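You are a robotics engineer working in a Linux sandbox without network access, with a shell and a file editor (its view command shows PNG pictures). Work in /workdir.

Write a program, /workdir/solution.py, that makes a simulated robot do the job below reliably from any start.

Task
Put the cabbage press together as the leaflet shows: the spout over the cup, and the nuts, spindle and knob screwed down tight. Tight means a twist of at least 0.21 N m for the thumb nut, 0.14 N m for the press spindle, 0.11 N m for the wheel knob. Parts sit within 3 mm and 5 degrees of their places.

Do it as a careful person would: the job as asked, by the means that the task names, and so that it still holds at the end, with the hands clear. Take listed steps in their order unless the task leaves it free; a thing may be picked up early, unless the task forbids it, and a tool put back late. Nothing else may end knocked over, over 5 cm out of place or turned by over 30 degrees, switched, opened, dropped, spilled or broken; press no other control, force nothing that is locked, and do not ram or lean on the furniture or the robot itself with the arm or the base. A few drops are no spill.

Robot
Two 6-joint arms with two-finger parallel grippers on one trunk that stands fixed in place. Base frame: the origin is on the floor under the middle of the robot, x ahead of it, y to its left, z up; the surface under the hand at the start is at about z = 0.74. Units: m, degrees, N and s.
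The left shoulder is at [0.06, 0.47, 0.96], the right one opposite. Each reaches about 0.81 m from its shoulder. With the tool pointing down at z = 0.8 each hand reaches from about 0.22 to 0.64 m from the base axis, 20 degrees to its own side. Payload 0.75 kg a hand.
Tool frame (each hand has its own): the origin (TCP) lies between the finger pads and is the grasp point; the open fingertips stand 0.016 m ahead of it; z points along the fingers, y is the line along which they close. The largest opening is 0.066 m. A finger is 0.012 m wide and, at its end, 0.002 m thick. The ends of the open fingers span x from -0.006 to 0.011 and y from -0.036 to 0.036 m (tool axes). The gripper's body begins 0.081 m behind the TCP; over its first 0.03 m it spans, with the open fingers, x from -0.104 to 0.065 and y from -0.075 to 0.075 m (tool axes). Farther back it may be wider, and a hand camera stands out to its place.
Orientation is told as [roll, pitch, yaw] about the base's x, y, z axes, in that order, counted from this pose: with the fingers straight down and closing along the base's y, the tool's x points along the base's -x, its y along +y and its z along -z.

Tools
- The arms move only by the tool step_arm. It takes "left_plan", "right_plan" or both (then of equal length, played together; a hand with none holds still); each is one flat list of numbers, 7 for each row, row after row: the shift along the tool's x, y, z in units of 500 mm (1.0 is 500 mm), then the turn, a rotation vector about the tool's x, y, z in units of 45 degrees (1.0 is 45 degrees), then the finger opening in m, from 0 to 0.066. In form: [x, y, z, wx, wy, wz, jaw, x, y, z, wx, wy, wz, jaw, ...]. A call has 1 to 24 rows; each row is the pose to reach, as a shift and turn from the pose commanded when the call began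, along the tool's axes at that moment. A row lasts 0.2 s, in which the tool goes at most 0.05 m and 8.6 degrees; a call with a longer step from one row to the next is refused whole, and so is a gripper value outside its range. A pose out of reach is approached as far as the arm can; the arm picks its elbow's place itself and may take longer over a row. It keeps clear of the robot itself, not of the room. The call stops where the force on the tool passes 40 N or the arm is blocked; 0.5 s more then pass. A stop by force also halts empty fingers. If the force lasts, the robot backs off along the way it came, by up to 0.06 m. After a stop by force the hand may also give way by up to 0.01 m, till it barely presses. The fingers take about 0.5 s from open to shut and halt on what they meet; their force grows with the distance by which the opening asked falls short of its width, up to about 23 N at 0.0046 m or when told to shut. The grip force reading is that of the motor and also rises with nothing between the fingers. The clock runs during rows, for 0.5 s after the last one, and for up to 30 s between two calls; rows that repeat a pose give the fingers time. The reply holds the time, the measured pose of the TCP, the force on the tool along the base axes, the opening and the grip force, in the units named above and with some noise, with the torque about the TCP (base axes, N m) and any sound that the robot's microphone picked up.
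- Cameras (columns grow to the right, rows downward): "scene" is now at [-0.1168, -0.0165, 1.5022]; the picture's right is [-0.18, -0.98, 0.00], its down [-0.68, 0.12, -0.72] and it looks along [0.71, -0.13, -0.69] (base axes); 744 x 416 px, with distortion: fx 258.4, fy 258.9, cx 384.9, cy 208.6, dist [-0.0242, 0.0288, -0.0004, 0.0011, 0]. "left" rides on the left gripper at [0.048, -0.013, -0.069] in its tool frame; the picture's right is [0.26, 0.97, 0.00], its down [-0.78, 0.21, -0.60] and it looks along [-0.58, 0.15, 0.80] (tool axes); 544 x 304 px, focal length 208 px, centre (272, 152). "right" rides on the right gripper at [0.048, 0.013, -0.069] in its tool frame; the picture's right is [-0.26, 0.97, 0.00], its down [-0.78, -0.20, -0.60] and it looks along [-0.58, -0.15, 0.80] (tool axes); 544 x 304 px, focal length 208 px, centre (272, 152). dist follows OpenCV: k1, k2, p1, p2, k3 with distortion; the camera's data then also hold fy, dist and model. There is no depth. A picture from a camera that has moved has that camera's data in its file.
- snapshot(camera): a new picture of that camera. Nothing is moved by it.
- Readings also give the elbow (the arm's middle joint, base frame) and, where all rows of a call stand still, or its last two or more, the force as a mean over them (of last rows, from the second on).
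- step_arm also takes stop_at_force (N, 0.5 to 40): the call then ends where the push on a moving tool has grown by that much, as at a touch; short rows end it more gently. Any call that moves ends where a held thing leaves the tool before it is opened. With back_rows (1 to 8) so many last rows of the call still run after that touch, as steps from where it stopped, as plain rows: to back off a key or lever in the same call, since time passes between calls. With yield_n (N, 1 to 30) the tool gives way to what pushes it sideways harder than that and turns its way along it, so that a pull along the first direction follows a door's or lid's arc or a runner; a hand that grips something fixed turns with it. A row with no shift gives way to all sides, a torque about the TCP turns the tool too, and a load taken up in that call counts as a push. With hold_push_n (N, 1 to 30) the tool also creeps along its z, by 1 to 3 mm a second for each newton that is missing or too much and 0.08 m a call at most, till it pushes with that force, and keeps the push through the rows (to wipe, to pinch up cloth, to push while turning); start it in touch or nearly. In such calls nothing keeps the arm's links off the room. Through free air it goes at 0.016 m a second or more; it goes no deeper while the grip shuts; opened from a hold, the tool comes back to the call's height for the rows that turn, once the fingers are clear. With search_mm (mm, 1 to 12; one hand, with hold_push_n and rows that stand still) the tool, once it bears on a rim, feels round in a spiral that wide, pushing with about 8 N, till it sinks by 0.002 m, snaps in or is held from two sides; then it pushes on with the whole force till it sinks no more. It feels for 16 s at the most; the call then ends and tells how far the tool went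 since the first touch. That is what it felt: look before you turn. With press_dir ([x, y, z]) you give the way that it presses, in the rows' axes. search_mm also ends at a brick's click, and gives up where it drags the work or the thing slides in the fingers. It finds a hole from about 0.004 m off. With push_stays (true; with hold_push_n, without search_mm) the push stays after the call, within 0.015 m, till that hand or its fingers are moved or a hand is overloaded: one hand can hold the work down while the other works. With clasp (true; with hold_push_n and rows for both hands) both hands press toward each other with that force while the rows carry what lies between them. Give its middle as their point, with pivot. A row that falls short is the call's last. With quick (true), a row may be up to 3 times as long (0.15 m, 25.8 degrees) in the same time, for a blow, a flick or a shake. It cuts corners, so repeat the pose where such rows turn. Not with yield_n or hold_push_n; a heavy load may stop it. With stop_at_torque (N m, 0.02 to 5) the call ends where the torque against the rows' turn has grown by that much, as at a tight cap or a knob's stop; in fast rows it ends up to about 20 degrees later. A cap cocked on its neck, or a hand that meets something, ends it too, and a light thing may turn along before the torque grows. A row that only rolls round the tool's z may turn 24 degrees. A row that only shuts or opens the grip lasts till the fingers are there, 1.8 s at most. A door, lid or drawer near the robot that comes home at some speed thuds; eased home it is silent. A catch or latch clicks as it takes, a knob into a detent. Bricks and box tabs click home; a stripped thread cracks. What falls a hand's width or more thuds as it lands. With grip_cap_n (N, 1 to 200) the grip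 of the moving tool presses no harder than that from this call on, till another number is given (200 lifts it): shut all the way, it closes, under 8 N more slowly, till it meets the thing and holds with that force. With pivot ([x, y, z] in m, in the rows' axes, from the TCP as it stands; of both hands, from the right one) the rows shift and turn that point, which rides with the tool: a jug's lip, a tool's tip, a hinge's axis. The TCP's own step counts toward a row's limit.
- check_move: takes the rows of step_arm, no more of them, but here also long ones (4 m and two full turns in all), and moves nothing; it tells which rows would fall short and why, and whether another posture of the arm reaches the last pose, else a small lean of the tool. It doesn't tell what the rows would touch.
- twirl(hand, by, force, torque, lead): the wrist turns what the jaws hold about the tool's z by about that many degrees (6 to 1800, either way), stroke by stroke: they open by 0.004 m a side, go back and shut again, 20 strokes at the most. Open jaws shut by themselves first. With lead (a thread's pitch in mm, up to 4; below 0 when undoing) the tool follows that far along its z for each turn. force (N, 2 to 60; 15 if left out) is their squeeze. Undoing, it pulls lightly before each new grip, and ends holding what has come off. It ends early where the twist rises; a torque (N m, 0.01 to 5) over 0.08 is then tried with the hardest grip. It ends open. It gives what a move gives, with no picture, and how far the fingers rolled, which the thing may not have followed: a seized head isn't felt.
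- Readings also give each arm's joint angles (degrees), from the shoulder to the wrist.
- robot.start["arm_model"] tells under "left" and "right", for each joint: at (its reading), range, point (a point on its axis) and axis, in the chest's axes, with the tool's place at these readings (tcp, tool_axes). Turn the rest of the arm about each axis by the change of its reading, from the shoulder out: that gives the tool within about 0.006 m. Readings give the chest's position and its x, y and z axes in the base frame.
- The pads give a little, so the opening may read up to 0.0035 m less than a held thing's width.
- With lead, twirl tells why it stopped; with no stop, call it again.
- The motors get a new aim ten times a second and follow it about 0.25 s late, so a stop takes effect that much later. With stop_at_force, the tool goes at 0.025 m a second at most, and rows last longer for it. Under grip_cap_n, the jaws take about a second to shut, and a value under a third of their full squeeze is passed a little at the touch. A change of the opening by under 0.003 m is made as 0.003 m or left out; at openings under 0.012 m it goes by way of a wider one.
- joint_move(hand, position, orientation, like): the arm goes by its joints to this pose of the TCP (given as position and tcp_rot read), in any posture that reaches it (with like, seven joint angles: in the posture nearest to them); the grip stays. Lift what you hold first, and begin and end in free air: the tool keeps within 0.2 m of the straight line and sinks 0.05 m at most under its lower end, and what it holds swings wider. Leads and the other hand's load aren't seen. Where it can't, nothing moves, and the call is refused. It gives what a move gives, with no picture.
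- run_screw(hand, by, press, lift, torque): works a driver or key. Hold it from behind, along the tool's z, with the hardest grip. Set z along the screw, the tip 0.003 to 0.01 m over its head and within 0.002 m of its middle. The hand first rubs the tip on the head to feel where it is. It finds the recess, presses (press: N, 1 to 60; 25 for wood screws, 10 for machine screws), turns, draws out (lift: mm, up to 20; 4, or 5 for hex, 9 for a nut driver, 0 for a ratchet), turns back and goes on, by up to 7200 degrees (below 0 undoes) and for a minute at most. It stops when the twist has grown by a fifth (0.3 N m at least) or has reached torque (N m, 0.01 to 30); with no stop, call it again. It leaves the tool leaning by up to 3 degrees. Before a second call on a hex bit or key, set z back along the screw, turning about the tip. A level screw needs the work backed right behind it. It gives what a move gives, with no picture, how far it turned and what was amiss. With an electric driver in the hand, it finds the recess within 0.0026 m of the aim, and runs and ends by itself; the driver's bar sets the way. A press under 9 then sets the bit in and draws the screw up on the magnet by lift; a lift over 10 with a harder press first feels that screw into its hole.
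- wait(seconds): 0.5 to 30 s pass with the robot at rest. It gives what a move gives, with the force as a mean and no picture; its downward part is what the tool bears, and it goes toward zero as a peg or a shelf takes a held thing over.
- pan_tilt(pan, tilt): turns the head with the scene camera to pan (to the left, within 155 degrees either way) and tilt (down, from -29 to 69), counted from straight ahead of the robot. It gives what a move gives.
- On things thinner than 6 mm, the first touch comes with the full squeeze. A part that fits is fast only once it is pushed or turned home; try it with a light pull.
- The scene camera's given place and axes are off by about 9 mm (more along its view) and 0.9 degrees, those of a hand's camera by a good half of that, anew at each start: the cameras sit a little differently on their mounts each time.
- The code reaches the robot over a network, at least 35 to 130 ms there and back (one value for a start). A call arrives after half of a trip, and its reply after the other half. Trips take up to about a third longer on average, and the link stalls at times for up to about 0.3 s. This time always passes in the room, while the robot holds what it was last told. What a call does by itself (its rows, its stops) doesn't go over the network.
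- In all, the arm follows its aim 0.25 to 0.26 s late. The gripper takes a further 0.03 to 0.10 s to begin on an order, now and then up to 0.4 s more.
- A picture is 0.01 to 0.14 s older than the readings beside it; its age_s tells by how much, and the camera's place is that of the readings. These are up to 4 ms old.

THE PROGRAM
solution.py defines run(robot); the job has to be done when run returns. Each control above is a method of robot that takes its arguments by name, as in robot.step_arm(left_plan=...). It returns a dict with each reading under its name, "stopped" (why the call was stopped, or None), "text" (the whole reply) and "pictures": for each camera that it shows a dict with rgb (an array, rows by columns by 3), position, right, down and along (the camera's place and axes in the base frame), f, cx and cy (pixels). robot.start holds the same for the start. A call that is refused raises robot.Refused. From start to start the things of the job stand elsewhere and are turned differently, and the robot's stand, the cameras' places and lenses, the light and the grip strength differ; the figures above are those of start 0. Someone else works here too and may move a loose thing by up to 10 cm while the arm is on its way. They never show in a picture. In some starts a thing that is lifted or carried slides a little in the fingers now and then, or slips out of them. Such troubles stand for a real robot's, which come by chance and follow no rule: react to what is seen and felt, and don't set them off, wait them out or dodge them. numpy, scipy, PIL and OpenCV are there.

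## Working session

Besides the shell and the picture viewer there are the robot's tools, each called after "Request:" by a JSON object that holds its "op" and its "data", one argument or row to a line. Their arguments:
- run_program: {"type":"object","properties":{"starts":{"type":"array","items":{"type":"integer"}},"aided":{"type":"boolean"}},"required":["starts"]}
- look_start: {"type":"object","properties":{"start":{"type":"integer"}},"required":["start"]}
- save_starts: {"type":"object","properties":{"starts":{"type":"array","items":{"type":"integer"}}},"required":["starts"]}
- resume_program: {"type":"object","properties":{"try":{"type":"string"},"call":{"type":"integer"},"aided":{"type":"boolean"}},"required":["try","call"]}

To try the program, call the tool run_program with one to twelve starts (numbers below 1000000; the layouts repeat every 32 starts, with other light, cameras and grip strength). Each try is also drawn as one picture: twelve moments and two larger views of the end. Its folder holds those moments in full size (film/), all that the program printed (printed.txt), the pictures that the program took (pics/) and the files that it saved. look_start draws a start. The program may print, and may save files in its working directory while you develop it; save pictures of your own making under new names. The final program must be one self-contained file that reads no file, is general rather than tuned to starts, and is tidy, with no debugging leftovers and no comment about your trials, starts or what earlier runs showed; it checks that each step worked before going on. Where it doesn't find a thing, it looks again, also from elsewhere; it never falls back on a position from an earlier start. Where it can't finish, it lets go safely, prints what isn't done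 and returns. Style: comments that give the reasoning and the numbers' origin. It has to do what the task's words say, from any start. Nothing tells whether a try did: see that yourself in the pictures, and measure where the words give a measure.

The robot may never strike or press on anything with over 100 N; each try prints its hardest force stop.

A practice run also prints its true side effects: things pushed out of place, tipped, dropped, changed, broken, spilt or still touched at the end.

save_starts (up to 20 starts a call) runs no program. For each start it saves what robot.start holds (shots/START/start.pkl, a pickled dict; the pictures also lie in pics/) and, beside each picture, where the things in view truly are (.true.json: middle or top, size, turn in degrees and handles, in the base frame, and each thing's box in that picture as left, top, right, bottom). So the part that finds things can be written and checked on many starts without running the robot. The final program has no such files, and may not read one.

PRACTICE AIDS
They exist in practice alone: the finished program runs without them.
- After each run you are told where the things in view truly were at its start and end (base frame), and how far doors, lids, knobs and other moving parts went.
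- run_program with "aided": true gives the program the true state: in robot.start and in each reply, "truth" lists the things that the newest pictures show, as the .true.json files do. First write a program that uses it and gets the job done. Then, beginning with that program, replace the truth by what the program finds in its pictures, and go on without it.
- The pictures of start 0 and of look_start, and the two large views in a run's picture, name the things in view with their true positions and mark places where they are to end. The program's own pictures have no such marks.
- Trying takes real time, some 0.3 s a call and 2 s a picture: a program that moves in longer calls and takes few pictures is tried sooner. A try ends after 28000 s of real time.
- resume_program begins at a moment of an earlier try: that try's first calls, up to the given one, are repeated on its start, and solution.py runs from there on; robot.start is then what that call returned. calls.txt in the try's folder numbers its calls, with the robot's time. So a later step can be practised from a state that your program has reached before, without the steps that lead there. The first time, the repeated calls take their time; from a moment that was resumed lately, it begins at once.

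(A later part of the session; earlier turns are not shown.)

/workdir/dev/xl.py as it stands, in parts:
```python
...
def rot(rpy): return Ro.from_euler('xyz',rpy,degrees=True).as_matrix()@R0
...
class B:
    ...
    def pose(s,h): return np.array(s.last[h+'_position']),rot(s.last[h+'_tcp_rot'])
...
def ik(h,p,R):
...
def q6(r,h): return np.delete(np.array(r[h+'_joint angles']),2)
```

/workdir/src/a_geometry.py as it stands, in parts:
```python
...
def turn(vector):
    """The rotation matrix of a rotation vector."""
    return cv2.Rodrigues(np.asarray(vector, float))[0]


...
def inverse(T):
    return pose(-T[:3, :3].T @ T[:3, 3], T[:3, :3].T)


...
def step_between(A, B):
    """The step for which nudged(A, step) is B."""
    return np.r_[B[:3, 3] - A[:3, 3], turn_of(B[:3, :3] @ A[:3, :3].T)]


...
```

```bash
cd /workdir; cat > dev/err.py <<'E'
from geo import *
from xl import fk,q6,rot,ik
V=pickle.load(open('views.pkl','rb'))
for run,h in (('009_start39','left'),('009_start2','right')):
    print(run,h)
    for v in [v for v in V if v['run']==run and v['hand']==h][:16]:
        r=v['r']
    L=pickle.load(open(f'runs/{run}/log.pkl','rb')); R=[L[i-1][1] for i,(w,r,c) in enumerate(L) if w[0]=='snap' and w[1]==h]
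    for v,r in list(zip([v for v in V if v['run']==run and v['hand']==h],R))[:16]:
        tool=pose(r[h+'_position'],rot(r[h+'_tcp_rot'])); true=v['T']@inverse(v['told'])@tool
        q=q6(r,h); A=turn(np.radians(q[0])*(EZ if h=='left' else -EZ)); s=step_between(tool,true)
        print(q.round(0),(A@s[:3]/MM).round(1),(A@s[3:]/DEG).round(2),(ik(h,true[:3,3],true[:3,:3])-ik(h,tool[:3,3],tool[:3,:3])).round(1),np.round(v['q'][1],2))
E
python3 dev/err.py
```

```text
009_start39 left
[52.  9. 99. -6. 62.  8.] [-9.7 -5.1  8.1] [-4.64 -0.64  1.19] [-1.5 -2.6  1.7  5.2  0.1 -1.9] 0.52
[ 44.  33.  57.  -4.  96. -73.] [-7.1  3.9  9.7] [-5.26  0.02  0.06] [-2.5 -1.7  1.   5.   0.8 -2.5] 0.46
[ 39.  28.  72.   3.  77. -98.] [-5.1  6.5  9.5] [-4.89 -0.    0.67] [-2.8 -1.3  0.6  5.1  1.1 -2.8] 0.55
[50.  9. 92. -4. 74.  8.] [-9.2 -5.7  9. ] [-4.86 -0.68  0.72] [-1.6 -2.4  1.5  5.1  0.3 -1.8] 0.53
[ 74. -11. 129. -33.  50.  48.] [-11.7  -9.3   1.4] [-4.05 -0.55  1.99] [-0.3 -2.6  1.2  5.   0.6 -1. ] 0.46
[ 41.  13.  77.  -0.  87. -30.] [-10.3  -0.5   8.9] [-5.14 -0.51  0.01] [-2.4 -2.4  1.8  5.3  0.3 -2.4] 0.41
[ 34.  10. 101.   4.  58. -75.] [-7.1  5.4  8.7] [-4.56  0.01  1.29] [-3.  -1.7  0.8  5.6  1.3 -3.5] 0.5
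[ 43.  -8. 130. -18.  22. -83.] [-10.6  11.3   5.2] [-3.48  0.03  2.43] [-3.5 -2.4  1.1  9.5  0.8 -7.7] 0.51
[ 39.  25.  76.  -1.  75. -79.] [-7.   4.6  8.6] [-4.95  0.04  0.74] [-2.6 -1.6  1.   5.2  0.8 -2.9] 0.48
[ 42. -10. 124. -10.  38. -53.] [-11.7   5.1   4.3] [-4.09 -0.2   1.69] [-3.2 -2.6  1.5  7.2  0.6 -5.1] 0.46
[ 39.  27.  63.   1.  94. -83.] [-6.4  5.4  9.3] [-5.23 -0.04 -0.02] [-2.8 -1.4  0.7  5.   0.9 -2.8] 0.49
[  34.   20.   75.    4.   77. -110.] [-4.4  7.4  8.8] [-4.67  0.07  0.26] [-2.9 -0.9 -0.   5.1  1.4 -2.9] 0.54
[  35.   17.   89.    8.   61. -141.] [-1.1  8.  10.3] [-4.17 -0.05  1.04] [-2.8 -0.6 -0.6  4.9  1.8 -2.8] 0.51
[ 55.  -5. 121. -26.  44. -54.] [-13.4   3.7   4.1] [-4.17  0.01  1.92] [-2.8 -2.7  1.3  6.4  0.5 -4.2] 0.51
[  40.   36.   55.    0.   89. -126.] [-2.7  6.8  9.8] [-4.72  0.02  0.07] [-2.6 -0.6 -0.7  4.7  1.5 -2.4] 0.46
[ 41.  31.  70.   1.  84. -62.] [-7.2  2.8 10.3] [-5.19 -0.16  0.73] [-2.4 -2.   1.5  5.1  0.6 -2.6] 0.48
009_start2 right
[51. 41. 41.  4. 88.  5.] [-0.2 -5.4  1.9] [ 2.16  0.85 -0.27] [-1.3  1.2 -2.5  2.3  2.2 -0.5] 0.37
[50. 46. 35.  4. 93. -9.] [-0.2 -5.1  1.8] [ 2.19  0.87 -0.22] [-1.3  1.6 -3.2  2.3  2.6 -0.5] 0.39
[58. 14. 94. -3. 47. 38.] [-1.2 -7.1  0.7] [ 2.21  0.98 -1.44] [-1.7  0.3 -0.8  2.9  1.6 -1.3] 0.37
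[57. 29. 63. -3. 69. 67.] [-2.4 -6.7  0.9] [ 2.43  0.92 -0.74] [-1.6  0.2 -0.7  2.7  1.5 -1. ] 0.53
[45. 19. 80. 18. 62.  1.] [ 1.  -6.   2.6] [ 2.38  0.68 -0.68] [-1.6  0.5 -1.   2.6  1.5 -1. ] 0.35
[62. 44. 42. -5. 79. 86.] [-3.4 -7.3  1. ] [ 2.65  0.87 -0.52] [-1.6  0.  -0.5  2.9  1.3 -1. ] 0.42
[57. 37. 61. -2. 66. 69.] [-2.2 -7.2  1.4] [ 2.51  0.9  -0.89] [-1.6  0.2 -0.8  2.8  1.5 -1.1] 0.37
[49. 24. 76. 13. 58. 53.] [ 0.1 -7.8  1.9] [ 2.54  1.01 -0.81] [-1.8  0.6 -1.2  2.9  1.9 -1.1] 0.33
[ 64.  27.  70. -13.  55. 132.] [-5.5 -8.3 -1. ] [ 2.69  0.63 -0.97] [-1.7 -0.6  0.7  3.4  0.3 -1.5] 0.61
[48. 19. 94. 24. 38. 63.] [ 0.4 -8.5  1.6] [ 2.51  0.89 -1.07] [-1.8  0.3 -0.7  3.2  1.9 -1.5] 0.53
[47. 18. 96. 23. 37. 54.] [ 0.8 -8.6  1.9] [ 2.55  0.97 -1.16] [-1.9  0.4 -0.9  3.2  2.1 -1.4] 0.46
[56. 47. 34.  3. 81. 99.] [-3.  -7.4  1.5] [ 2.72  0.64 -0.15] [-1.7 -0.2  0.2  3.1  0.8 -1. ] 0.54
[51. 34. 64. 13. 64. 67.] [-0.3 -7.4  1.7] [ 2.57  1.03 -0.85] [-1.6  0.6 -1.2  2.7  1.9 -0.7] 0.44
[55. 25. 73.  5. 59. 89.] [-2.5 -7.2  0.7] [ 2.56  0.82 -0.73] [-1.7 -0.  -0.2  3.1  1.2 -1.4] 0.53
[ 71.  43.  49. -22.  71. 125.] [-6.  -8.1 -2.2] [ 2.72  0.87 -1.  ] [-1.6 -0.6  0.7  3.   0.5 -1. ] 0.51
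[47. 17. 96. 10. 40.  3.] [ 1.  -7.   2.1] [ 2.23  0.99 -1.43] [-1.6  0.4 -1.2  2.7  1.9 -0.9] 0.35
```

```bash
cd /workdir; ls; ls runs dev src; wc -l dev/*.py src/*.py
```

```text
crop.py
dev
geo.pkl
kin0.py
lst.py
pics
runs
shots
solution.py
src
start0
v
views.pkl
dev:
__pycache__
ba.py
err.py
geo.py
mont.py
proto.py
t1.py
xl.py

runs:
002_start1
004_start4
006_start7
007_start12
008_start6
009_start2
009_start33
009_start39

src:
a_geometry.py
c_pictures.py
   61 dev/ba.py
   12 dev/err.py
   49 dev/geo.py
   11 dev/mont.py
   52 dev/proto.py
   10 dev/t1.py
   65 dev/xl.py
  165 src/a_geometry.py
  178 src/c_pictures.py
  603 total
```

```bash
cd /workdir; cat src/a_geometry.py src/c_pictures.py
```

```text
import cv2
import numpy as np
from scipy.ndimage import map_coordinates
from scipy.spatial.transform import Rotation

# ----------------------------------------------------------------------------
# Geometry. Lengths are in m, a pose is a 4 x 4 matrix in the robot's base frame.
# ----------------------------------------------------------------------------

MM = 0.001
DEG = np.pi / 180
EX, EY, EZ = np.eye(3)
TABLE = 0.74                             # height of the work surface, from the task


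def unit(v):
    return v / (np.linalg.norm(v, axis=-1, keepdims=True) + 1e-12)


def size(v):
    return float(np.linalg.norm(v))


def wrap(angle):
    return (angle + np.pi) % (2 * np.pi) - np.pi


def turn(vector):
    """The rotation matrix of a rotation vector."""
    return cv2.Rodrigues(np.asarray(vector, float))[0]


def turn_of(matrix):
    return Rotation.from_matrix(matrix[:3, :3]).as_rotvec()


def pose(place=(0, 0, 0), axes=np.eye(3)):
    T = np.eye(4)
    T[:3, :3], T[:3, 3] = axes, place
    return T


def inverse(T):
    return pose(-T[:3, :3].T @ T[:3, 3], T[:3, :3].T)


def carry(T, points):
    return np.asarray(points) @ T[:3, :3].T + T[:3, 3]


def nudged(T, step):
    """T shifted by step[:3] and turned by step[3:] about its own origin, in outer axes."""
    return pose(T[:3, 3] + step[:3], turn(step[3:]) @ T[:3, :3])


def shifted(T, shift):
    return pose(T[:3, 3] + shift, T[:3, :3])


def step_between(A, B):
    """The step for which nudged(A, step) is B."""
    return np.r_[B[:3, 3] - A[:3, 3], turn_of(B[:3, :3] @ A[:3, :3].T)]


def standing(x, y, yaw=0.0, z=TABLE):
    return pose((x, y, z), turn(yaw * EZ))


def yaw_of(T):
    return np.arctan2(T[1, 0], T[0, 0])


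def lean_of(T):
    return np.arccos(np.clip(T[2, 2], -1, 1))


def slab(start, way, low, high):
    """The stretch of each ray that lies between two parallel planes."""
    way = np.where(np.abs(way) < 1e-9, 1e-9, way)
    a, b = (low - start) / way, (high - start) / way
    return np.minimum(a, b), np.maximum(a, b)


class Round:
    """A cylinder, cone or tube about its z axis; the measures are given in mm.

    edges names the outlines that show well in pictures: t top rim, b bottom rim,
    i and j top and bottom rim of the bore, s the two flanks.
    """

    def __init__(self, stuff, radius, z0, z1, edges='tbs', bore=0, top=None, at=(0, 0), axes=np.eye(3)):
        self.stuff, self.edges = stuff, edges
        self.r0, self.r1, self.bore = radius * MM, (top or radius) * MM, bore * MM
        self.z0, self.z1 = z0 * MM, z1 * MM
        self.frame = pose(np.r_[at, 0, 0][:3] * MM, axes)

    def outline(self, eye, spacing):
        """Points on the edges and flanks as seen from eye, each with its tangent."""
        rims = dict(t=(self.r1, self.z1), b=(self.r0, self.z0), i=(self.bore, self.z1), j=(self.bore, self.z0))
        for kind in self.edges:
            if kind in rims:
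                r, z = rims[kind]
                a = np.linspace(0, 2 * np.pi, int(np.clip(2 * np.pi * r / spacing, 12, 90)), endpoint=False)
                yield np.c_[r * np.cos(a), r * np.sin(a), z + 0 * a], np.c_[-np.sin(a), np.cos(a), 0 * a]
                continue
            slope = (self.r1 - self.r0) / (self.z1 - self.z0)
            ratio = (self.r0 + slope * (eye[2] - self.z0)) / (size(eye[:2]) + 1e-9)
            if abs(ratio) < 1:
                n = int(np.clip((self.z1 - self.z0) / spacing, 3, 40))
                z = self.z0 + (np.arange(n) + 0.5) / n * (self.z1 - self.z0)
                for a in np.arctan2(eye[1], eye[0]) + np.array([1, -1]) * np.arccos(ratio):
                    out = np.array([np.cos(a), np.sin(a), 0])
                    yield (np.outer(self.r0 + slope * (z - self.z0), out) + np.outer(z, EZ),
                           np.tile(unit(slope * out + EZ), (n, 1)))

    def cast(self, eye, rays):
        """How far each ray goes till it meets the solid, and the number of the face met."""
        def within(r, slope):
            r_eye, r_way = r + slope * (eye[2] - self.z0), slope * rays[:, 2]
            a = np.maximum(rays[:, 0] ** 2 + rays[:, 1] ** 2 - r_way ** 2, 1e-9)
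            b = rays[:, :2] @ eye[:2] - r_eye * r_way
            d = b * b - a * (eye[:2] @ eye[:2] - r_eye ** 2)
            root = np.sqrt(np.abs(d))
            return np.where(d > 0, (-b - root) / a, np.inf), np.where(d > 0, (-b + root) / a, -np.inf)

        near, far = slab(eye[2], rays[:, 2], self.z0, self.z1)
        enter, leave = within(self.r0, (self.r1 - self.r0) / (self.z1 - self.z0))
        face, near, far = (enter > near).astype(int), np.maximum(near, enter), np.minimum(far, leave)
        if self.bore:
            enter, leave = within(self.bore, 0)
            hollow = (near > enter) & (near < leave)
            face, near = np.where(hollow, 2, face), np.where(hollow, leave, near)
        return np.where((near < far) & (near > 0), near, np.inf), face

    def distance(self, points):
        r = np.hypot(points[..., 0], points[..., 1])
        across = np.maximum(r - max(self.r0, self.r1), self.bore - r if self.bore else -1)
        along = np.maximum(self.z0 - points[..., 2], points[..., 2] - self.z1)
        return np.hypot(np.maximum(across, 0), np.maximum(along, 0)) + np.minimum(np.maximum(across, along), 0)


class Block:
    """A box, given in mm; edges as for Round, with s for the upright ones."""

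    def __init__(self, stuff, xs, ys, zs, edges='tbs'):
        self.stuff, self.edges, self.frame = stuff, edges, np.eye(4)
        self.low, self.high = np.array([xs, ys, zs]).T * MM

    def outline(self, eye, spacing):
        (x0, y0, z0), (x1, y1, z1) = self.low, self.high
        ring = [(x0, y0), (x1, y0), (x1, y1), (x0, y1)]
        for a, b in zip(ring, ring[1:] + ring[:1]):
            lines = dict(t=((*a, z1), (*b, z1)), b=((*a, z0), (*b, z0)), s=((*a, z0), (*a, z1)))
            for p, q in (np.array(lines[kind]) for kind in self.edges):
                n = int(np.clip(size(q - p) / spacing, 2, 40))
                yield p + np.outer((np.arange(n) + 1) / (n + 1), q - p), np.tile(unit(q - p), (n, 1))

    def cast(self, eye, rays):
        near, far = slab(eye, rays, self.low, self.high)
        face, near, far = near.argmax(1), near.max(1), far.min(1)
        return np.where((near < far) & (near > 0), near, np.inf), face

    def distance(self, points):
        out = np.maximum(self.low - points, points - self.high)
        return np.linalg.norm(np.maximum(out, 0), axis=-1) + np.minimum(out.max(-1), 0)
from a_geometry import *

# ----------------------------------------------------------------------------
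# Pictures: finding the edges that a part's model foretells.
# ----------------------------------------------------------------------------

# Tint of each stuff as (red - green, yellow - blue) over brightness, with the table as grey.
TINT = dict(green=(-0.12, 0.05), red=(0.30, 0.15), brass=(0.09, 0.30), wood=(0.08, 0.14))
# Which of two grey stuffs is the brighter, where that does not depend on reflections.
SHADE = dict(black=-1, finger=-1, hole=-1, table=0, green=0, red=0, brass=0, wood=0)


def tint_of(rgb):
    r, g, b = np.moveaxis(rgb, -1, 0)
    return np.stack([r - g, (r + g) / 2 - b], -1) / (r + g + b + 0.1)[..., None]


class Picture:
    """One camera picture with its lens model."""

    def __init__(self, shot, balance=(1, 1, 1)):
        self.rgb = (shot['rgb'] * np.asarray(balance) / 255).astype(np.float32)
        self.focal = np.array([shot['f'], shot.get('fy', shot['f'])])
        self.centre = np.array([shot['cx'], shot['cy']]) - 0.5      # pixel centres are whole numbers
        self.dist = np.array(shot.get('dist', np.zeros(5)), float)
        self.extent = np.array(self.rgb.shape[1::-1])
        u, _, v = np.linalg.svd(np.array([shot['right'], shot['down'], shot['along']]).T)
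        self.told = pose(shot['position'], u @ v)
        self.maps = {}

    def pixels(self, points):
        """Where points, given in the camera's axes, show."""
        xy = np.clip(points[..., :2] / np.maximum(points[..., 2:], 1e-3), -3, 3)
        if self.dist.any():
            k1, k2, p1, p2, k3 = self.dist
            x, y = xy[..., :1], xy[..., 1:]
            rr = x * x + y * y
            xy = xy * (1 + rr * (k1 + rr * (k2 + rr * k3))) + np.concatenate(
                [2 * p1 * x * y + p2 * (rr + 2 * x * x), p1 * (rr + 2 * y * y) + 2 * p2 * x * y], -1)
        return xy * self.focal + self.centre

    def rays(self, pixels):
        """Unit rays through pixels, in the camera's axes."""
        xy = (pixels - self.centre) / self.focal
        for _ in range(6 if self.dist.any() else 0):
            xy = xy + 0.8 * (pixels - self.pixels(np.c_[xy, np.ones(len(xy))])) / self.focal
        return unit(np.c_[xy, np.ones(len(xy))])

    def inside(self, pixels, border=3):
        return np.all((pixels > border) & (pixels < self.extent - 1 - border), -1)

    def sample(self, pixels, image=None):
        image = self.rgb if image is None else image
        return np.stack([map_coordinates(image[..., k], [pixels[..., 1], pixels[..., 0]], order=1, mode='nearest')
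                         for k in range(image.shape[2])], -1)

    def slopes(self, blur):
        """Gradients along x and y of the two tints and of log brightness, at one scale."""
        if blur not in self.maps:
            soft = cv2.GaussianBlur(self.rgb, (0, 0), 0.7)
            layers = cv2.GaussianBlur(np.dstack([tint_of(soft), np.log(soft.mean(2) + 0.06)]), (0, 0), blur)
            gain = 2.5 * np.hypot(blur, 1.0)                       # a step of 1 then peaks at about 1
            self.maps[blur] = np.concatenate([np.gradient(layers, axis=a) for a in (1, 0)], -1) * gain
        return self.maps[blur]


def first_hits(solids, eye, rays):
    """For each ray the distance to the nearest of the (solid, pose) pairs, its index and face."""
    depth, which, face = np.full(len(rays), np.inf), np.full(len(rays), -1), np.zeros(len(rays), int)
    for k, (solid, T) in enumerate(solids):
        d, f = solid.cast(carry(inverse(T), eye), rays @ T[:3, :3])
        nearer = d < depth
        depth[nearer], which[nearer], face[nearer] = d[nearer], k, f[nearer]
    return depth, which, face


class Edges:
    """The visible edge points of some solids, and what should lie on their two sides."""

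    def __init__(self, picture, camera, own, others=(), spacing=5.0):
        self.picture, eye, to_camera = picture, camera[:3, 3], inverse(camera)
        points, tangents, lines, owners = [np.zeros((0, 3))], [np.zeros((0, 3))], [], []
        for k, (solid, T) in enumerate(own):
            step = spacing * max(size(T[:3, 3] - eye), 0.06) / picture.focal[0]
            for p, t in solid.outline(carry(inverse(T), eye), step):
                lines += [len(points)] * len(p)
                owners += [k] * len(p)
                points.append(carry(T, p))
                tangents.append(t @ T[:3, :3].T)
        points, tangents = np.vstack(points), np.vstack(tangents)
        local = carry(to_camera, points)
        at = picture.pixels(local)
        along = picture.pixels(carry(to_camera, points + 1e-4 * tangents)) - at
        keep = (local[:, 2] > 0.015) & picture.inside(at)
        points, at, normal = points[keep], at[keep], unit(along[keep])[:, ::-1] * [1, -1]
        lines, owners = np.array(lines, int)[keep], np.array(owners, int)[keep]

        # An edge shows if nothing hides it and the rays just beside it meet different faces.
        solids, reach = [*own, *others], np.linalg.norm(points - eye, axis=1)
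        rays = picture.rays(np.vstack([at, at - normal, at + normal, at - 3 * normal, at + 3 * normal]))
        depth, which, face = (a.reshape(5, -1) for a in first_hits(solids, eye, rays @ camera[:3, :3].T))
        flank = np.array([k < len(own) and isinstance(s, Round) for k, (s, _) in enumerate(solids)] + [False])
        grazing = (which[1] != which[2]) & flank[which[0]] & (which[0] == owners) & (face[0] == 1)
        seen = depth[0] > reach - np.where(grazing, 4 * MM, 1.5 * MM)
        seen &= (which[1] != which[2]) | (face[1] != face[2])
        seen &= (which[1] == owners) | (which[2] == owners)
        seen &= np.all((which < len(own)) | (depth > reach - 3 * MM), 0)
        stuffs = np.array([s.stuff for s, _ in solids] + ['table'], object)[which[1:3]]
        bored = np.array([0 < getattr(s, 'bore', 0) < 7 * MM for s, _ in solids] + [False])
        stuffs[bored[which[1:3]] & (face[1:3] == 2)] = 'hole'
        self.points, self.at, self.normal = points[seen], at[seen], normal[seen]
        self.lines, self.owners = lines[seen], owners[seen]
        sides = list(zip(*stuffs[:, seen]))
        self.tint = np.array([np.subtract(TINT.get(b, (0, 0)), TINT.get(a, (0, 0))) * ('hole' not in (a, b))
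                              for a, b in sides]).reshape(-1, 2)
        self.shade = np.array([SHADE[b] - SHADE[a] if a in SHADE and b in SHADE else 0 for a, b in sides])
        self.tinted = np.linalg.norm(self.tint, axis=1) > 0.05

    def __len__(self):
        return len(self.points)

    def agreement(self, tint, shade):
        """From 0 to 1: how well steps in tint and log brightness suit each edge. Last axis: the edges."""
        by_tint = np.tanh(np.maximum((tint * unit(self.tint)).sum(-1), 0) / 0.06)
        by_shade = np.tanh(np.where(self.shade == 0, np.abs(shade), np.maximum(shade * self.shade, 0)) / 0.25)
        return np.where(self.tinted, by_tint, np.maximum(by_shade, 0.7 * np.tanh(
            np.linalg.norm(tint, axis=-1) / 0.1) * (self.shade == 0)))

    def support(self, pixels, blur):
        """Mean agreement of the edges for many trial places at once (trials x edges x 2)."""
        u = np.clip(np.rint(pixels).astype(int), 0, self.picture.extent - 1)
        g = self.picture.slopes(blur)[u[..., 1], u[..., 0]]
        across = g[..., :3] * self.normal[:, :1] + g[..., 3:] * self.normal[:, 1:]
        along = g[..., :3] * self.normal[:, 1:] - g[..., 3:] * self.normal[:, :1]
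        across = np.sign(across) * np.maximum(np.abs(across) - np.abs(along), 0)
        weight = np.where(self.tinted, 1.0, 0.6)
        return self.agreement(across[..., :2], across[..., 2]) @ weight / weight.sum()

    def measure(self, spread):
        """For each edge point, where the picture's edge lies along the normal (px) and how surely."""
        n = int(np.ceil(2.5 * spread + 2.5)) * 2
        offsets = np.arange(-n, n + 1) / 2
        line = self.at + offsets[:, None, None] * self.normal
        aside = self.normal[:, ::-1] * [1, -1]
        colour = sum(self.picture.sample(line + k * aside) for k in (-1, 0, 1)) / 3
        steep = np.linalg.norm(colour[4:-2] - colour[2:-4], axis=-1)
        before, after = colour[:-6], colour[6:]
        sure = self.agreement(tint_of(after) - tint_of(before),
                              np.log((after.mean(-1) + 0.06) / (before.mean(-1) + 0.06)))
        sure = (sure * np.tanh(steep / 0.04))[1:-1] * (steep[1:-1] >= steep[:-2]) * (steep[1:-1] > steep[2:])
        bend = np.minimum(steep[:-2] - 2 * steep[1:-1] + steep[2:], -1e-6)
        place = offsets[4:-4, None] + np.clip((steep[:-2] - steep[2:]) / bend / 4, -0.5, 0.5)
        best = (sure * np.exp(-0.5 * (place / spread) ** 2)).argmax(0), np.arange(len(self))
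        return place[best], sure[best]

    def motion(self, camera, origin):
        """How the pixels move (edges x 2 x 6) as the solids are nudged about origin."""
        to_camera = inverse(camera)
        flow = np.stack([self.picture.pixels(carry(to_camera, self.points + 1e-5 * e)) - self.at
                         for e in np.eye(3)], -1) / 1e-5
        return np.concatenate([flow, np.cross((self.points - origin)[:, None], flow)], -1)


def sweep(edges, motion, covariance, random):
    """The likeliest nudge of the solids, by ever narrower clouds of trials drawn from covariance."""
    values, vectors = np.linalg.eigh(covariance)
    root = vectors * np.sqrt(np.maximum(values, 0))
    flow = motion @ root
    mean, cloud = np.zeros(6), np.eye(6) * 1.3
    for count in (2500, 800, 600, 400, 400):
        width = np.sqrt(((flow @ cloud) ** 2).sum((1, 2)).mean())
        blur = 4 if width > 14 else 2 if width > 4 else 1
        trials = mean + np.r_[np.zeros((1, 6)), random.normal(size=(count, 6))] @ cloud.T
        score = edges.support(edges.at + np.einsum('eij,tj->tei', flow, trials), blur)
        elite = trials[np.argsort(0.004 * (trials ** 2).sum(1) - score)[:max(count // 80, 10)]]
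        mean = elite[0]
        cloud = np.linalg.cholesky(0.5 * np.cov(elite.T) + 0.08 * cloud @ cloud.T)
    return root @ mean
```

```bash
cd /workdir; cat dev/xl.py dev/err.py dev/geo.py; cat solution.py
```

```text
"""exploration helpers"""
import numpy as np, time, os, pickle
from scipy.spatial.transform import Rotation as Ro
np.set_printoptions(precision=4,suppress=True,linewidth=160)
R0=np.diag([-1.,1,-1])
def rot(rpy): return Ro.from_euler('xyz',rpy,degrees=True).as_matrix()@R0
def rpy(R): return Ro.from_matrix(R@R0).as_euler('xyz',degrees=True)
def Rz(a): return Ro.from_euler('z',a,degrees=True).as_matrix()
def Ry(a): return Ro.from_euler('y',a,degrees=True).as_matrix()
def ori(az,tilt,roll=0): return Rz(az)@Ry(-tilt)@R0@Rz(roll)
SH={'left':np.array([.06,.47,.96]),'right':np.array([.06,-.47,.96])}
CAM={'left':np.array([.048,-.013,-.069]),'right':np.array([.048,.013,-.069])}
def az(h,p): return np.degrees(np.arctan2(p[1]-SH[h][1],p[0]-SH[h][0]))
def slack(h,p,R): return 0.6058-np.linalg.norm(p-0.1997*R[:,2]-SH[h])
class B:
    def __init__(s,robot):
        s.r=robot; s.last=robot.start; s.log=[]; s.n=0
        s.cmd={h:s.pose(h) for h in SH}; s.jaw={h:0.066 for h in SH}
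    def pose(s,h): return np.array(s.last[h+'_position']),rot(s.last[h+'_tcp_rot'])
    def note(s,what,r):
        if 'left_position' in r: s.last=r
        s.log.append((what,{k:v for k,v in r.items() if k!='text'},dict(s.cmd))); return r
    def move(s,h,p,R,jaw=None,step=0.04,hold=0,**k):
        if jaw is not None: s.jaw[h]=jaw
        p0,Ra=s.cmd[h]; p=np.array(p,float)
        d=Ra.T@(p-p0); w=Ro.from_matrix(Ra.T@R).as_rotvec(degrees=True)
        n=int(max(1,np.ceil(np.linalg.norm(d)/step),np.ceil(np.linalg.norm(w)/8)))
        rows=[]
        for i in list(range(1,n+1))+[n]*hold: rows+=list(d*i/n/0.5)+list(w*i/n/45)+[s.jaw[h]]
        r=s.r.step_arm(**{h+'_plan':[float(x) for x in rows]},**k)
        s.cmd[h]=(p,R); s.note(('move',h),r)
        q,Q=s.pose(h)
        print('move',h,p,'slack %.3f'%slack(h,p,R),'err mm',(q-p)*1000,'deg',Ro.from_matrix(Q@R.T).as_rotvec(degrees=True).round(1),'F',r[h+'_ft_force'],'w',r[h+'_gripper_width'],r[h+'_gripper_force'],r['stopped'])
        if r['stopped']: s.cmd[h]=(q,Q)
        return r
    def snap(s,c,tag=''):
        r=s.r.snapshot(camera=c); s.note(('snap',c,tag),r); return r['pictures'][c]
    def lookpose(s,h,t,dist,a,tilt,off=17):
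        R=ori(a,tilt); d=R@np.array([-np.sin(np.radians(off)),-CAM[h][1]*5,np.cos(np.radians(off))])
        return np.array(t)-dist*d-R@CAM[h],R
    def look(s,h,t,dist,a,tilt,tag='',off=17):
        p,R=s.lookpose(h,t,dist,a,tilt,off)
        if slack(h,p,R)<0.003: print('skip',tag,slack(h,p,R)); return
        s.move(h,p,R,hold=1); return s.snap(h,tag)
    def save(s): pickle.dump(s.log,open('log.pkl','wb'))
def find(r,n): return [t for t in r['truth'] if t['name']==n]
LINK=[np.array(v) for v in ([0,0,0],[0,0,0],[0.0595,0,0.3],[0,0,0.2],[0,0,0.1],[0,0,0.1047])]
def fk(h,q):
    s=-1 if h=='left' else 1
    AX=[np.array(v,float) for v in ([0,0,s],[0,1,0],[0,1,0],[0,0,s],[0,1,0],[0,0,s])]
    p=SH[h].copy(); R=np.eye(3); ps=[];axs=[]
    for l,a,t in zip(LINK,AX,q):
        p=p+R@l; ps.append(p); axs.append(R@a); R=R@Ro.from_rotvec(a*np.radians(t)).as_matrix()
    return p+R@np.array([0,0,0.095]),R,np.array(ps),np.array(axs)
def ik(h,p,R):
    s=-1 if h=='left' else 1
    w=p-0.1997*R[:,2]-SH[h]; a=np.arctan2(w[1],w[0]); r=np.hypot(w[0],w[1]); d=np.linalg.norm(w)
    l1=np.hypot(.0595,.3); o=np.arctan2(.0595,.3); c=(d*d-l1*l1-.09)/(2*l1*.3)
    if c>1: return None
    e=np.arccos(c); q2=np.arctan2(r,w[2])-np.arctan2(.3*np.sin(e),l1+.3*np.cos(e))-o; q3=e+o
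    M=(Rz(np.degrees(a))@Ry(np.degrees(q2+q3))).T@R
    x,y,z=Ro.from_matrix(M).as_euler('ZYZ',degrees=True)
    if abs(x)>90: x-=180*np.sign(x); y=-y; z-=180*np.sign(z)
    return np.array([s*np.degrees(a),np.degrees(q2),np.degrees(q3),s*x,y,s*z])
def q6(r,h): return np.delete(np.array(r[h+'_joint angles']),2)
from geo import *
from xl import fk,q6,rot,ik
V=pickle.load(open('views.pkl','rb'))
for run,h in (('009_start39','left'),('009_start2','right')):
    print(run,h)
    for v in [v for v in V if v['run']==run and v['hand']==h][:16]:
        r=v['r']
    L=pickle.load(open(f'runs/{run}/log.pkl','rb')); R=[L[i-1][1] for i,(w,r,c) in enumerate(L) if w[0]=='snap' and w[1]==h]
    for v,r in list(zip([v for v in V if v['run']==run and v['hand']==h],R))[:16]:
        tool=pose(r[h+'_position'],rot(r[h+'_tcp_rot'])); true=v['T']@inverse(v['told'])@tool
        q=q6(r,h); A=turn(np.radians(q[0])*(EZ if h=='left' else -EZ)); s=step_between(tool,true)
        print(q.round(0),(A@s[:3]/MM).round(1),(A@s[3:]/DEG).round(2),(ik(h,true[:3,3],true[:3,:3])-ik(h,tool[:3,3],tool[:3,:3])).round(1),np.round(v['q'][1],2))
from proto import *
G0=dict(px0=-112,px1=60,py=105,ph=12,pr0=44,pr1=39,pz=42,rx=-72,rr=27,rb=24,rz=15,rod=3.5,rody=86,stud=3.5,studz=152,rodz=167,
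 cr0=22.5,cr1=23.5,cb=20,cz=26, nr=60,nb=57,nz0=6,nz1=30,nf=10,nd=42,ndz=15,nfoot=42,
 kr=48,kb=43,kz=62, ur=42,uz=10,us=10,uz1=65, sr=10,sb=4.5,sz=121, bl=103,bw=16,bz=16,bh=4.5,bhy=86,bc=6.5,
 wr=46,wb=37,wz0=2,wz1=12,wh=11,whb=4.3,whz=14, tr=14.3,tz0=4,tz1=15,tb=4,tc=9, ir=6,iz0=35,iz1=52,ic=14,it=4,iz2=82,
 or_=12.7,oz0=17,oz1=23,ot=8, gl=85,gw=30,gz=12,gs=13,gsx=55,gsz=36,gsb=7,pz0=1,bz0=0.5,uz0=0.5,oz=0.5,kz0=0.5,cz0=1)
FIX=dict(cz=26,kz=62,uz1=65,sz=121,bz=16,whz=14,tz1=15,oz1=23,rodz=167,nz1=30,gsz=36)
def models(g):
    g=type('G',(),g)
    return {'press base':[Block('green',(g.px0,g.px1),(-g.py,g.py),(g.pz0,g.ph)),Round('green',g.pr0,g.ph,g.pz,top=g.pr1),Round('steel',g.rr,g.ph,g.rz,'ti',bore=g.rb,at=(g.rx,0))]
      +[Round('steel',g.rod,g.ph,g.studz,'s',at=(0,y)) for y in(-g.rody,g.rody)]+[Round('steel',g.stud,g.studz,g.rodz,'ts',at=(0,y)) for y in(-g.rody,g.rody)],
     'juice cup':[Round('white',g.cr0,g.cz0,g.cz,'tis',bore=g.cb,top=g.cr1),Round('white',g.cb,0,4,'')],
     'juice pan':[Round('steel',g.nr,g.nz0,g.nz1,'tibs',bore=g.nb),Round('steel',g.nb,g.nz0,g.nf,''),Round('steel',g.nd,g.nf,g.ndz,'t'),Round('steel',g.nfoot,0,g.nz0,'')],
     'slatted press basket':[Round('wood',g.kr,g.kz0,g.kz,'tijs',bore=g.kb)],
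     'press plunger':[Round('wood',g.ur,g.uz0,g.uz),Round('steel',g.us,g.uz,g.uz1,'ts')],
     'column sleeve':[Round('steel',g.sr,0,g.sz,'tis',bore=g.sb)],
     'cross beam':[Block('green',(-g.bl,g.bl),(-g.bw,g.bw),(g.bz0,g.bz))]+[Round('hole',r,g.bz-.1,g.bz+.05,'t',at=(x,0)) for x,r in((-g.bhy,g.bh),(0,g.bc),(g.bhy,g.bh))],
     'hand wheel':[Round('red',g.wr,g.wz0,g.wz1,'tbijs',bore=g.wb),Round('red',g.wh,0,g.whz,'ti',bore=g.whb)],
     'thumb nut':[Round('brass',g.tr,g.tz0,g.tz1,'tbsi',bore=g.tb),Round('brass',g.tc,0,g.tz0,'')],
     'wheel knob':[Round('black',g.or_,g.oz,g.oz0,'tbs'),Round('black',g.or_,g.oz0,g.oz1,'ts',top=g.ot)],
     'peg board':[Block('wood',(-g.gl,g.gl),(-g.gw,g.gw),(0,g.gz)),Round('wood',g.gs,g.gz,g.gsz,'ti',bore=g.gsb,at=(g.gsx,0))],
     'press spindle':[Round('steel',g.ir,0,g.iz0,'bs'),Round('brass',g.ic,g.iz0,g.iz1),Round('steel',g.it,g.iz1,g.iz2,'ts')]}
def truthpose(t):
    n=t['name']; x,y,z=t['centre']; a=t['yaw']*DEG
    if n=='press base': return standing(x,y,a+np.pi/2)@pose((0.026,0,0))
    if n=='juice pan': return standing(x,y,a)@pose((0,0.0095,0))@pose(axes=turn(-np.pi/2*EZ))
    if n=='press spindle': return None
    return standing(x,y,a,t['foot_top_z'][0])
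def truths(run):
    L=pickle.load(open(f'/workdir/runs/{run}/log.pkl','rb')); out={}
    for w,r,c in L:
        if w[0]=='snap' and w[1]=='scene':
            for t in r['truth']: out[(t['name'],tuple(t['centre']))]=t
            break
    sl=sorted([t for t in out.values() if t['name']=='column sleeve'],key=lambda t:t['centre'][1])
    a=sl[0]['yaw']*DEG; out={k:t for k,t in out.items() if t['name']!='peg board'}
    out['b']=dict(name='peg board',centre=np.array(sl[0]['centre'])+0.005*np.array([np.cos(a),np.sin(a),0]),yaw=sl[0]['yaw'],foot_top_z=[0.74])
    return list(out.values())
def vec(s):
    if isinstance(s,Round): return np.r_[s.r0,s.r1,s.bore,s.z0,s.z1,s.frame[:3,3]]
    return np.r_[s.low,s.high]
def dpoint(s,p):
    "n x 3 x len(vec)"
    n=len(p)
    if isinstance(s,Round):
        r=np.hypot(p[:,0],p[:,1]); e=np.c_[p[:,:2]/r[:,None],0*r]; t=((p[:,2]-s.z0)/(s.z1-s.z0))[:,None]; b=(abs(r-s.bore)<1e-6)[:,None]
        return np.stack([e*(1-t)*~b,e*t*~b,e*b,EZ*(1-t),EZ*t]+[np.tile(a,(n,1)) for a in np.eye(3)],-1)
    t=(p-s.low)/(s.high-s.low)
    return np.stack([a*(1-t) for a in np.eye(3)]+[a*t for a in np.eye(3)],-1)
import sys; sys.path.insert(0,'/workdir/dev')
from xl import *
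def run(robot):
    b=B(robot); T=robot.start
    def c(n,i=0): return np.array(find(T,n)[i]['centre'])
    rng=np.random.default_rng(int(c('juice pan')[1]*1000))
    home={'left':[0.3,0.4,1.05],'right':[0.3,-0.4,1.05]}
    for h in home: b.move(h,home[h],ori(0,0))
    b.note('pt',robot.pan_tilt(pan=0,tilt=50)); b.snap('scene')
    t=c('press base')*[1,1,0]+[0,0,0.76]
    for h in home:
        n=0; roll=0
        while n<22:
            a=az(h,t)+rng.uniform(-35,35); tilt=rng.uniform(-8,45); ro=np.clip(roll+rng.uniform(-50,50),-110,110)
            R=ori(a,tilt,ro); d=R@np.array([-np.sin(0.36),-CAM[h][1]*5,np.cos(0.36)])
            p=t+rng.normal(0,0.015,3)-rng.uniform(0.23,0.36)*d-R@CAM[h]
            body=p[:,None]+R@np.array([[x,y,-0.081] for x in(-.104,.065) for y in(-.075,.075)]).T
            q=ik(h,p,R)
            if slack(h,p,R)<0.012 or p[2]<0.94 or body[2].min()<0.94 or p[0]>t[0]+0.08 or q[4]<20 or q[4]>115 or abs(q[5])>150: continue
            roll=ro; n+=1
            b.move(h,p,R,hold=1); b.snap(h,'cal')
        b.move(h,home[h],ori(az(h,t),0))
    b.save()
```

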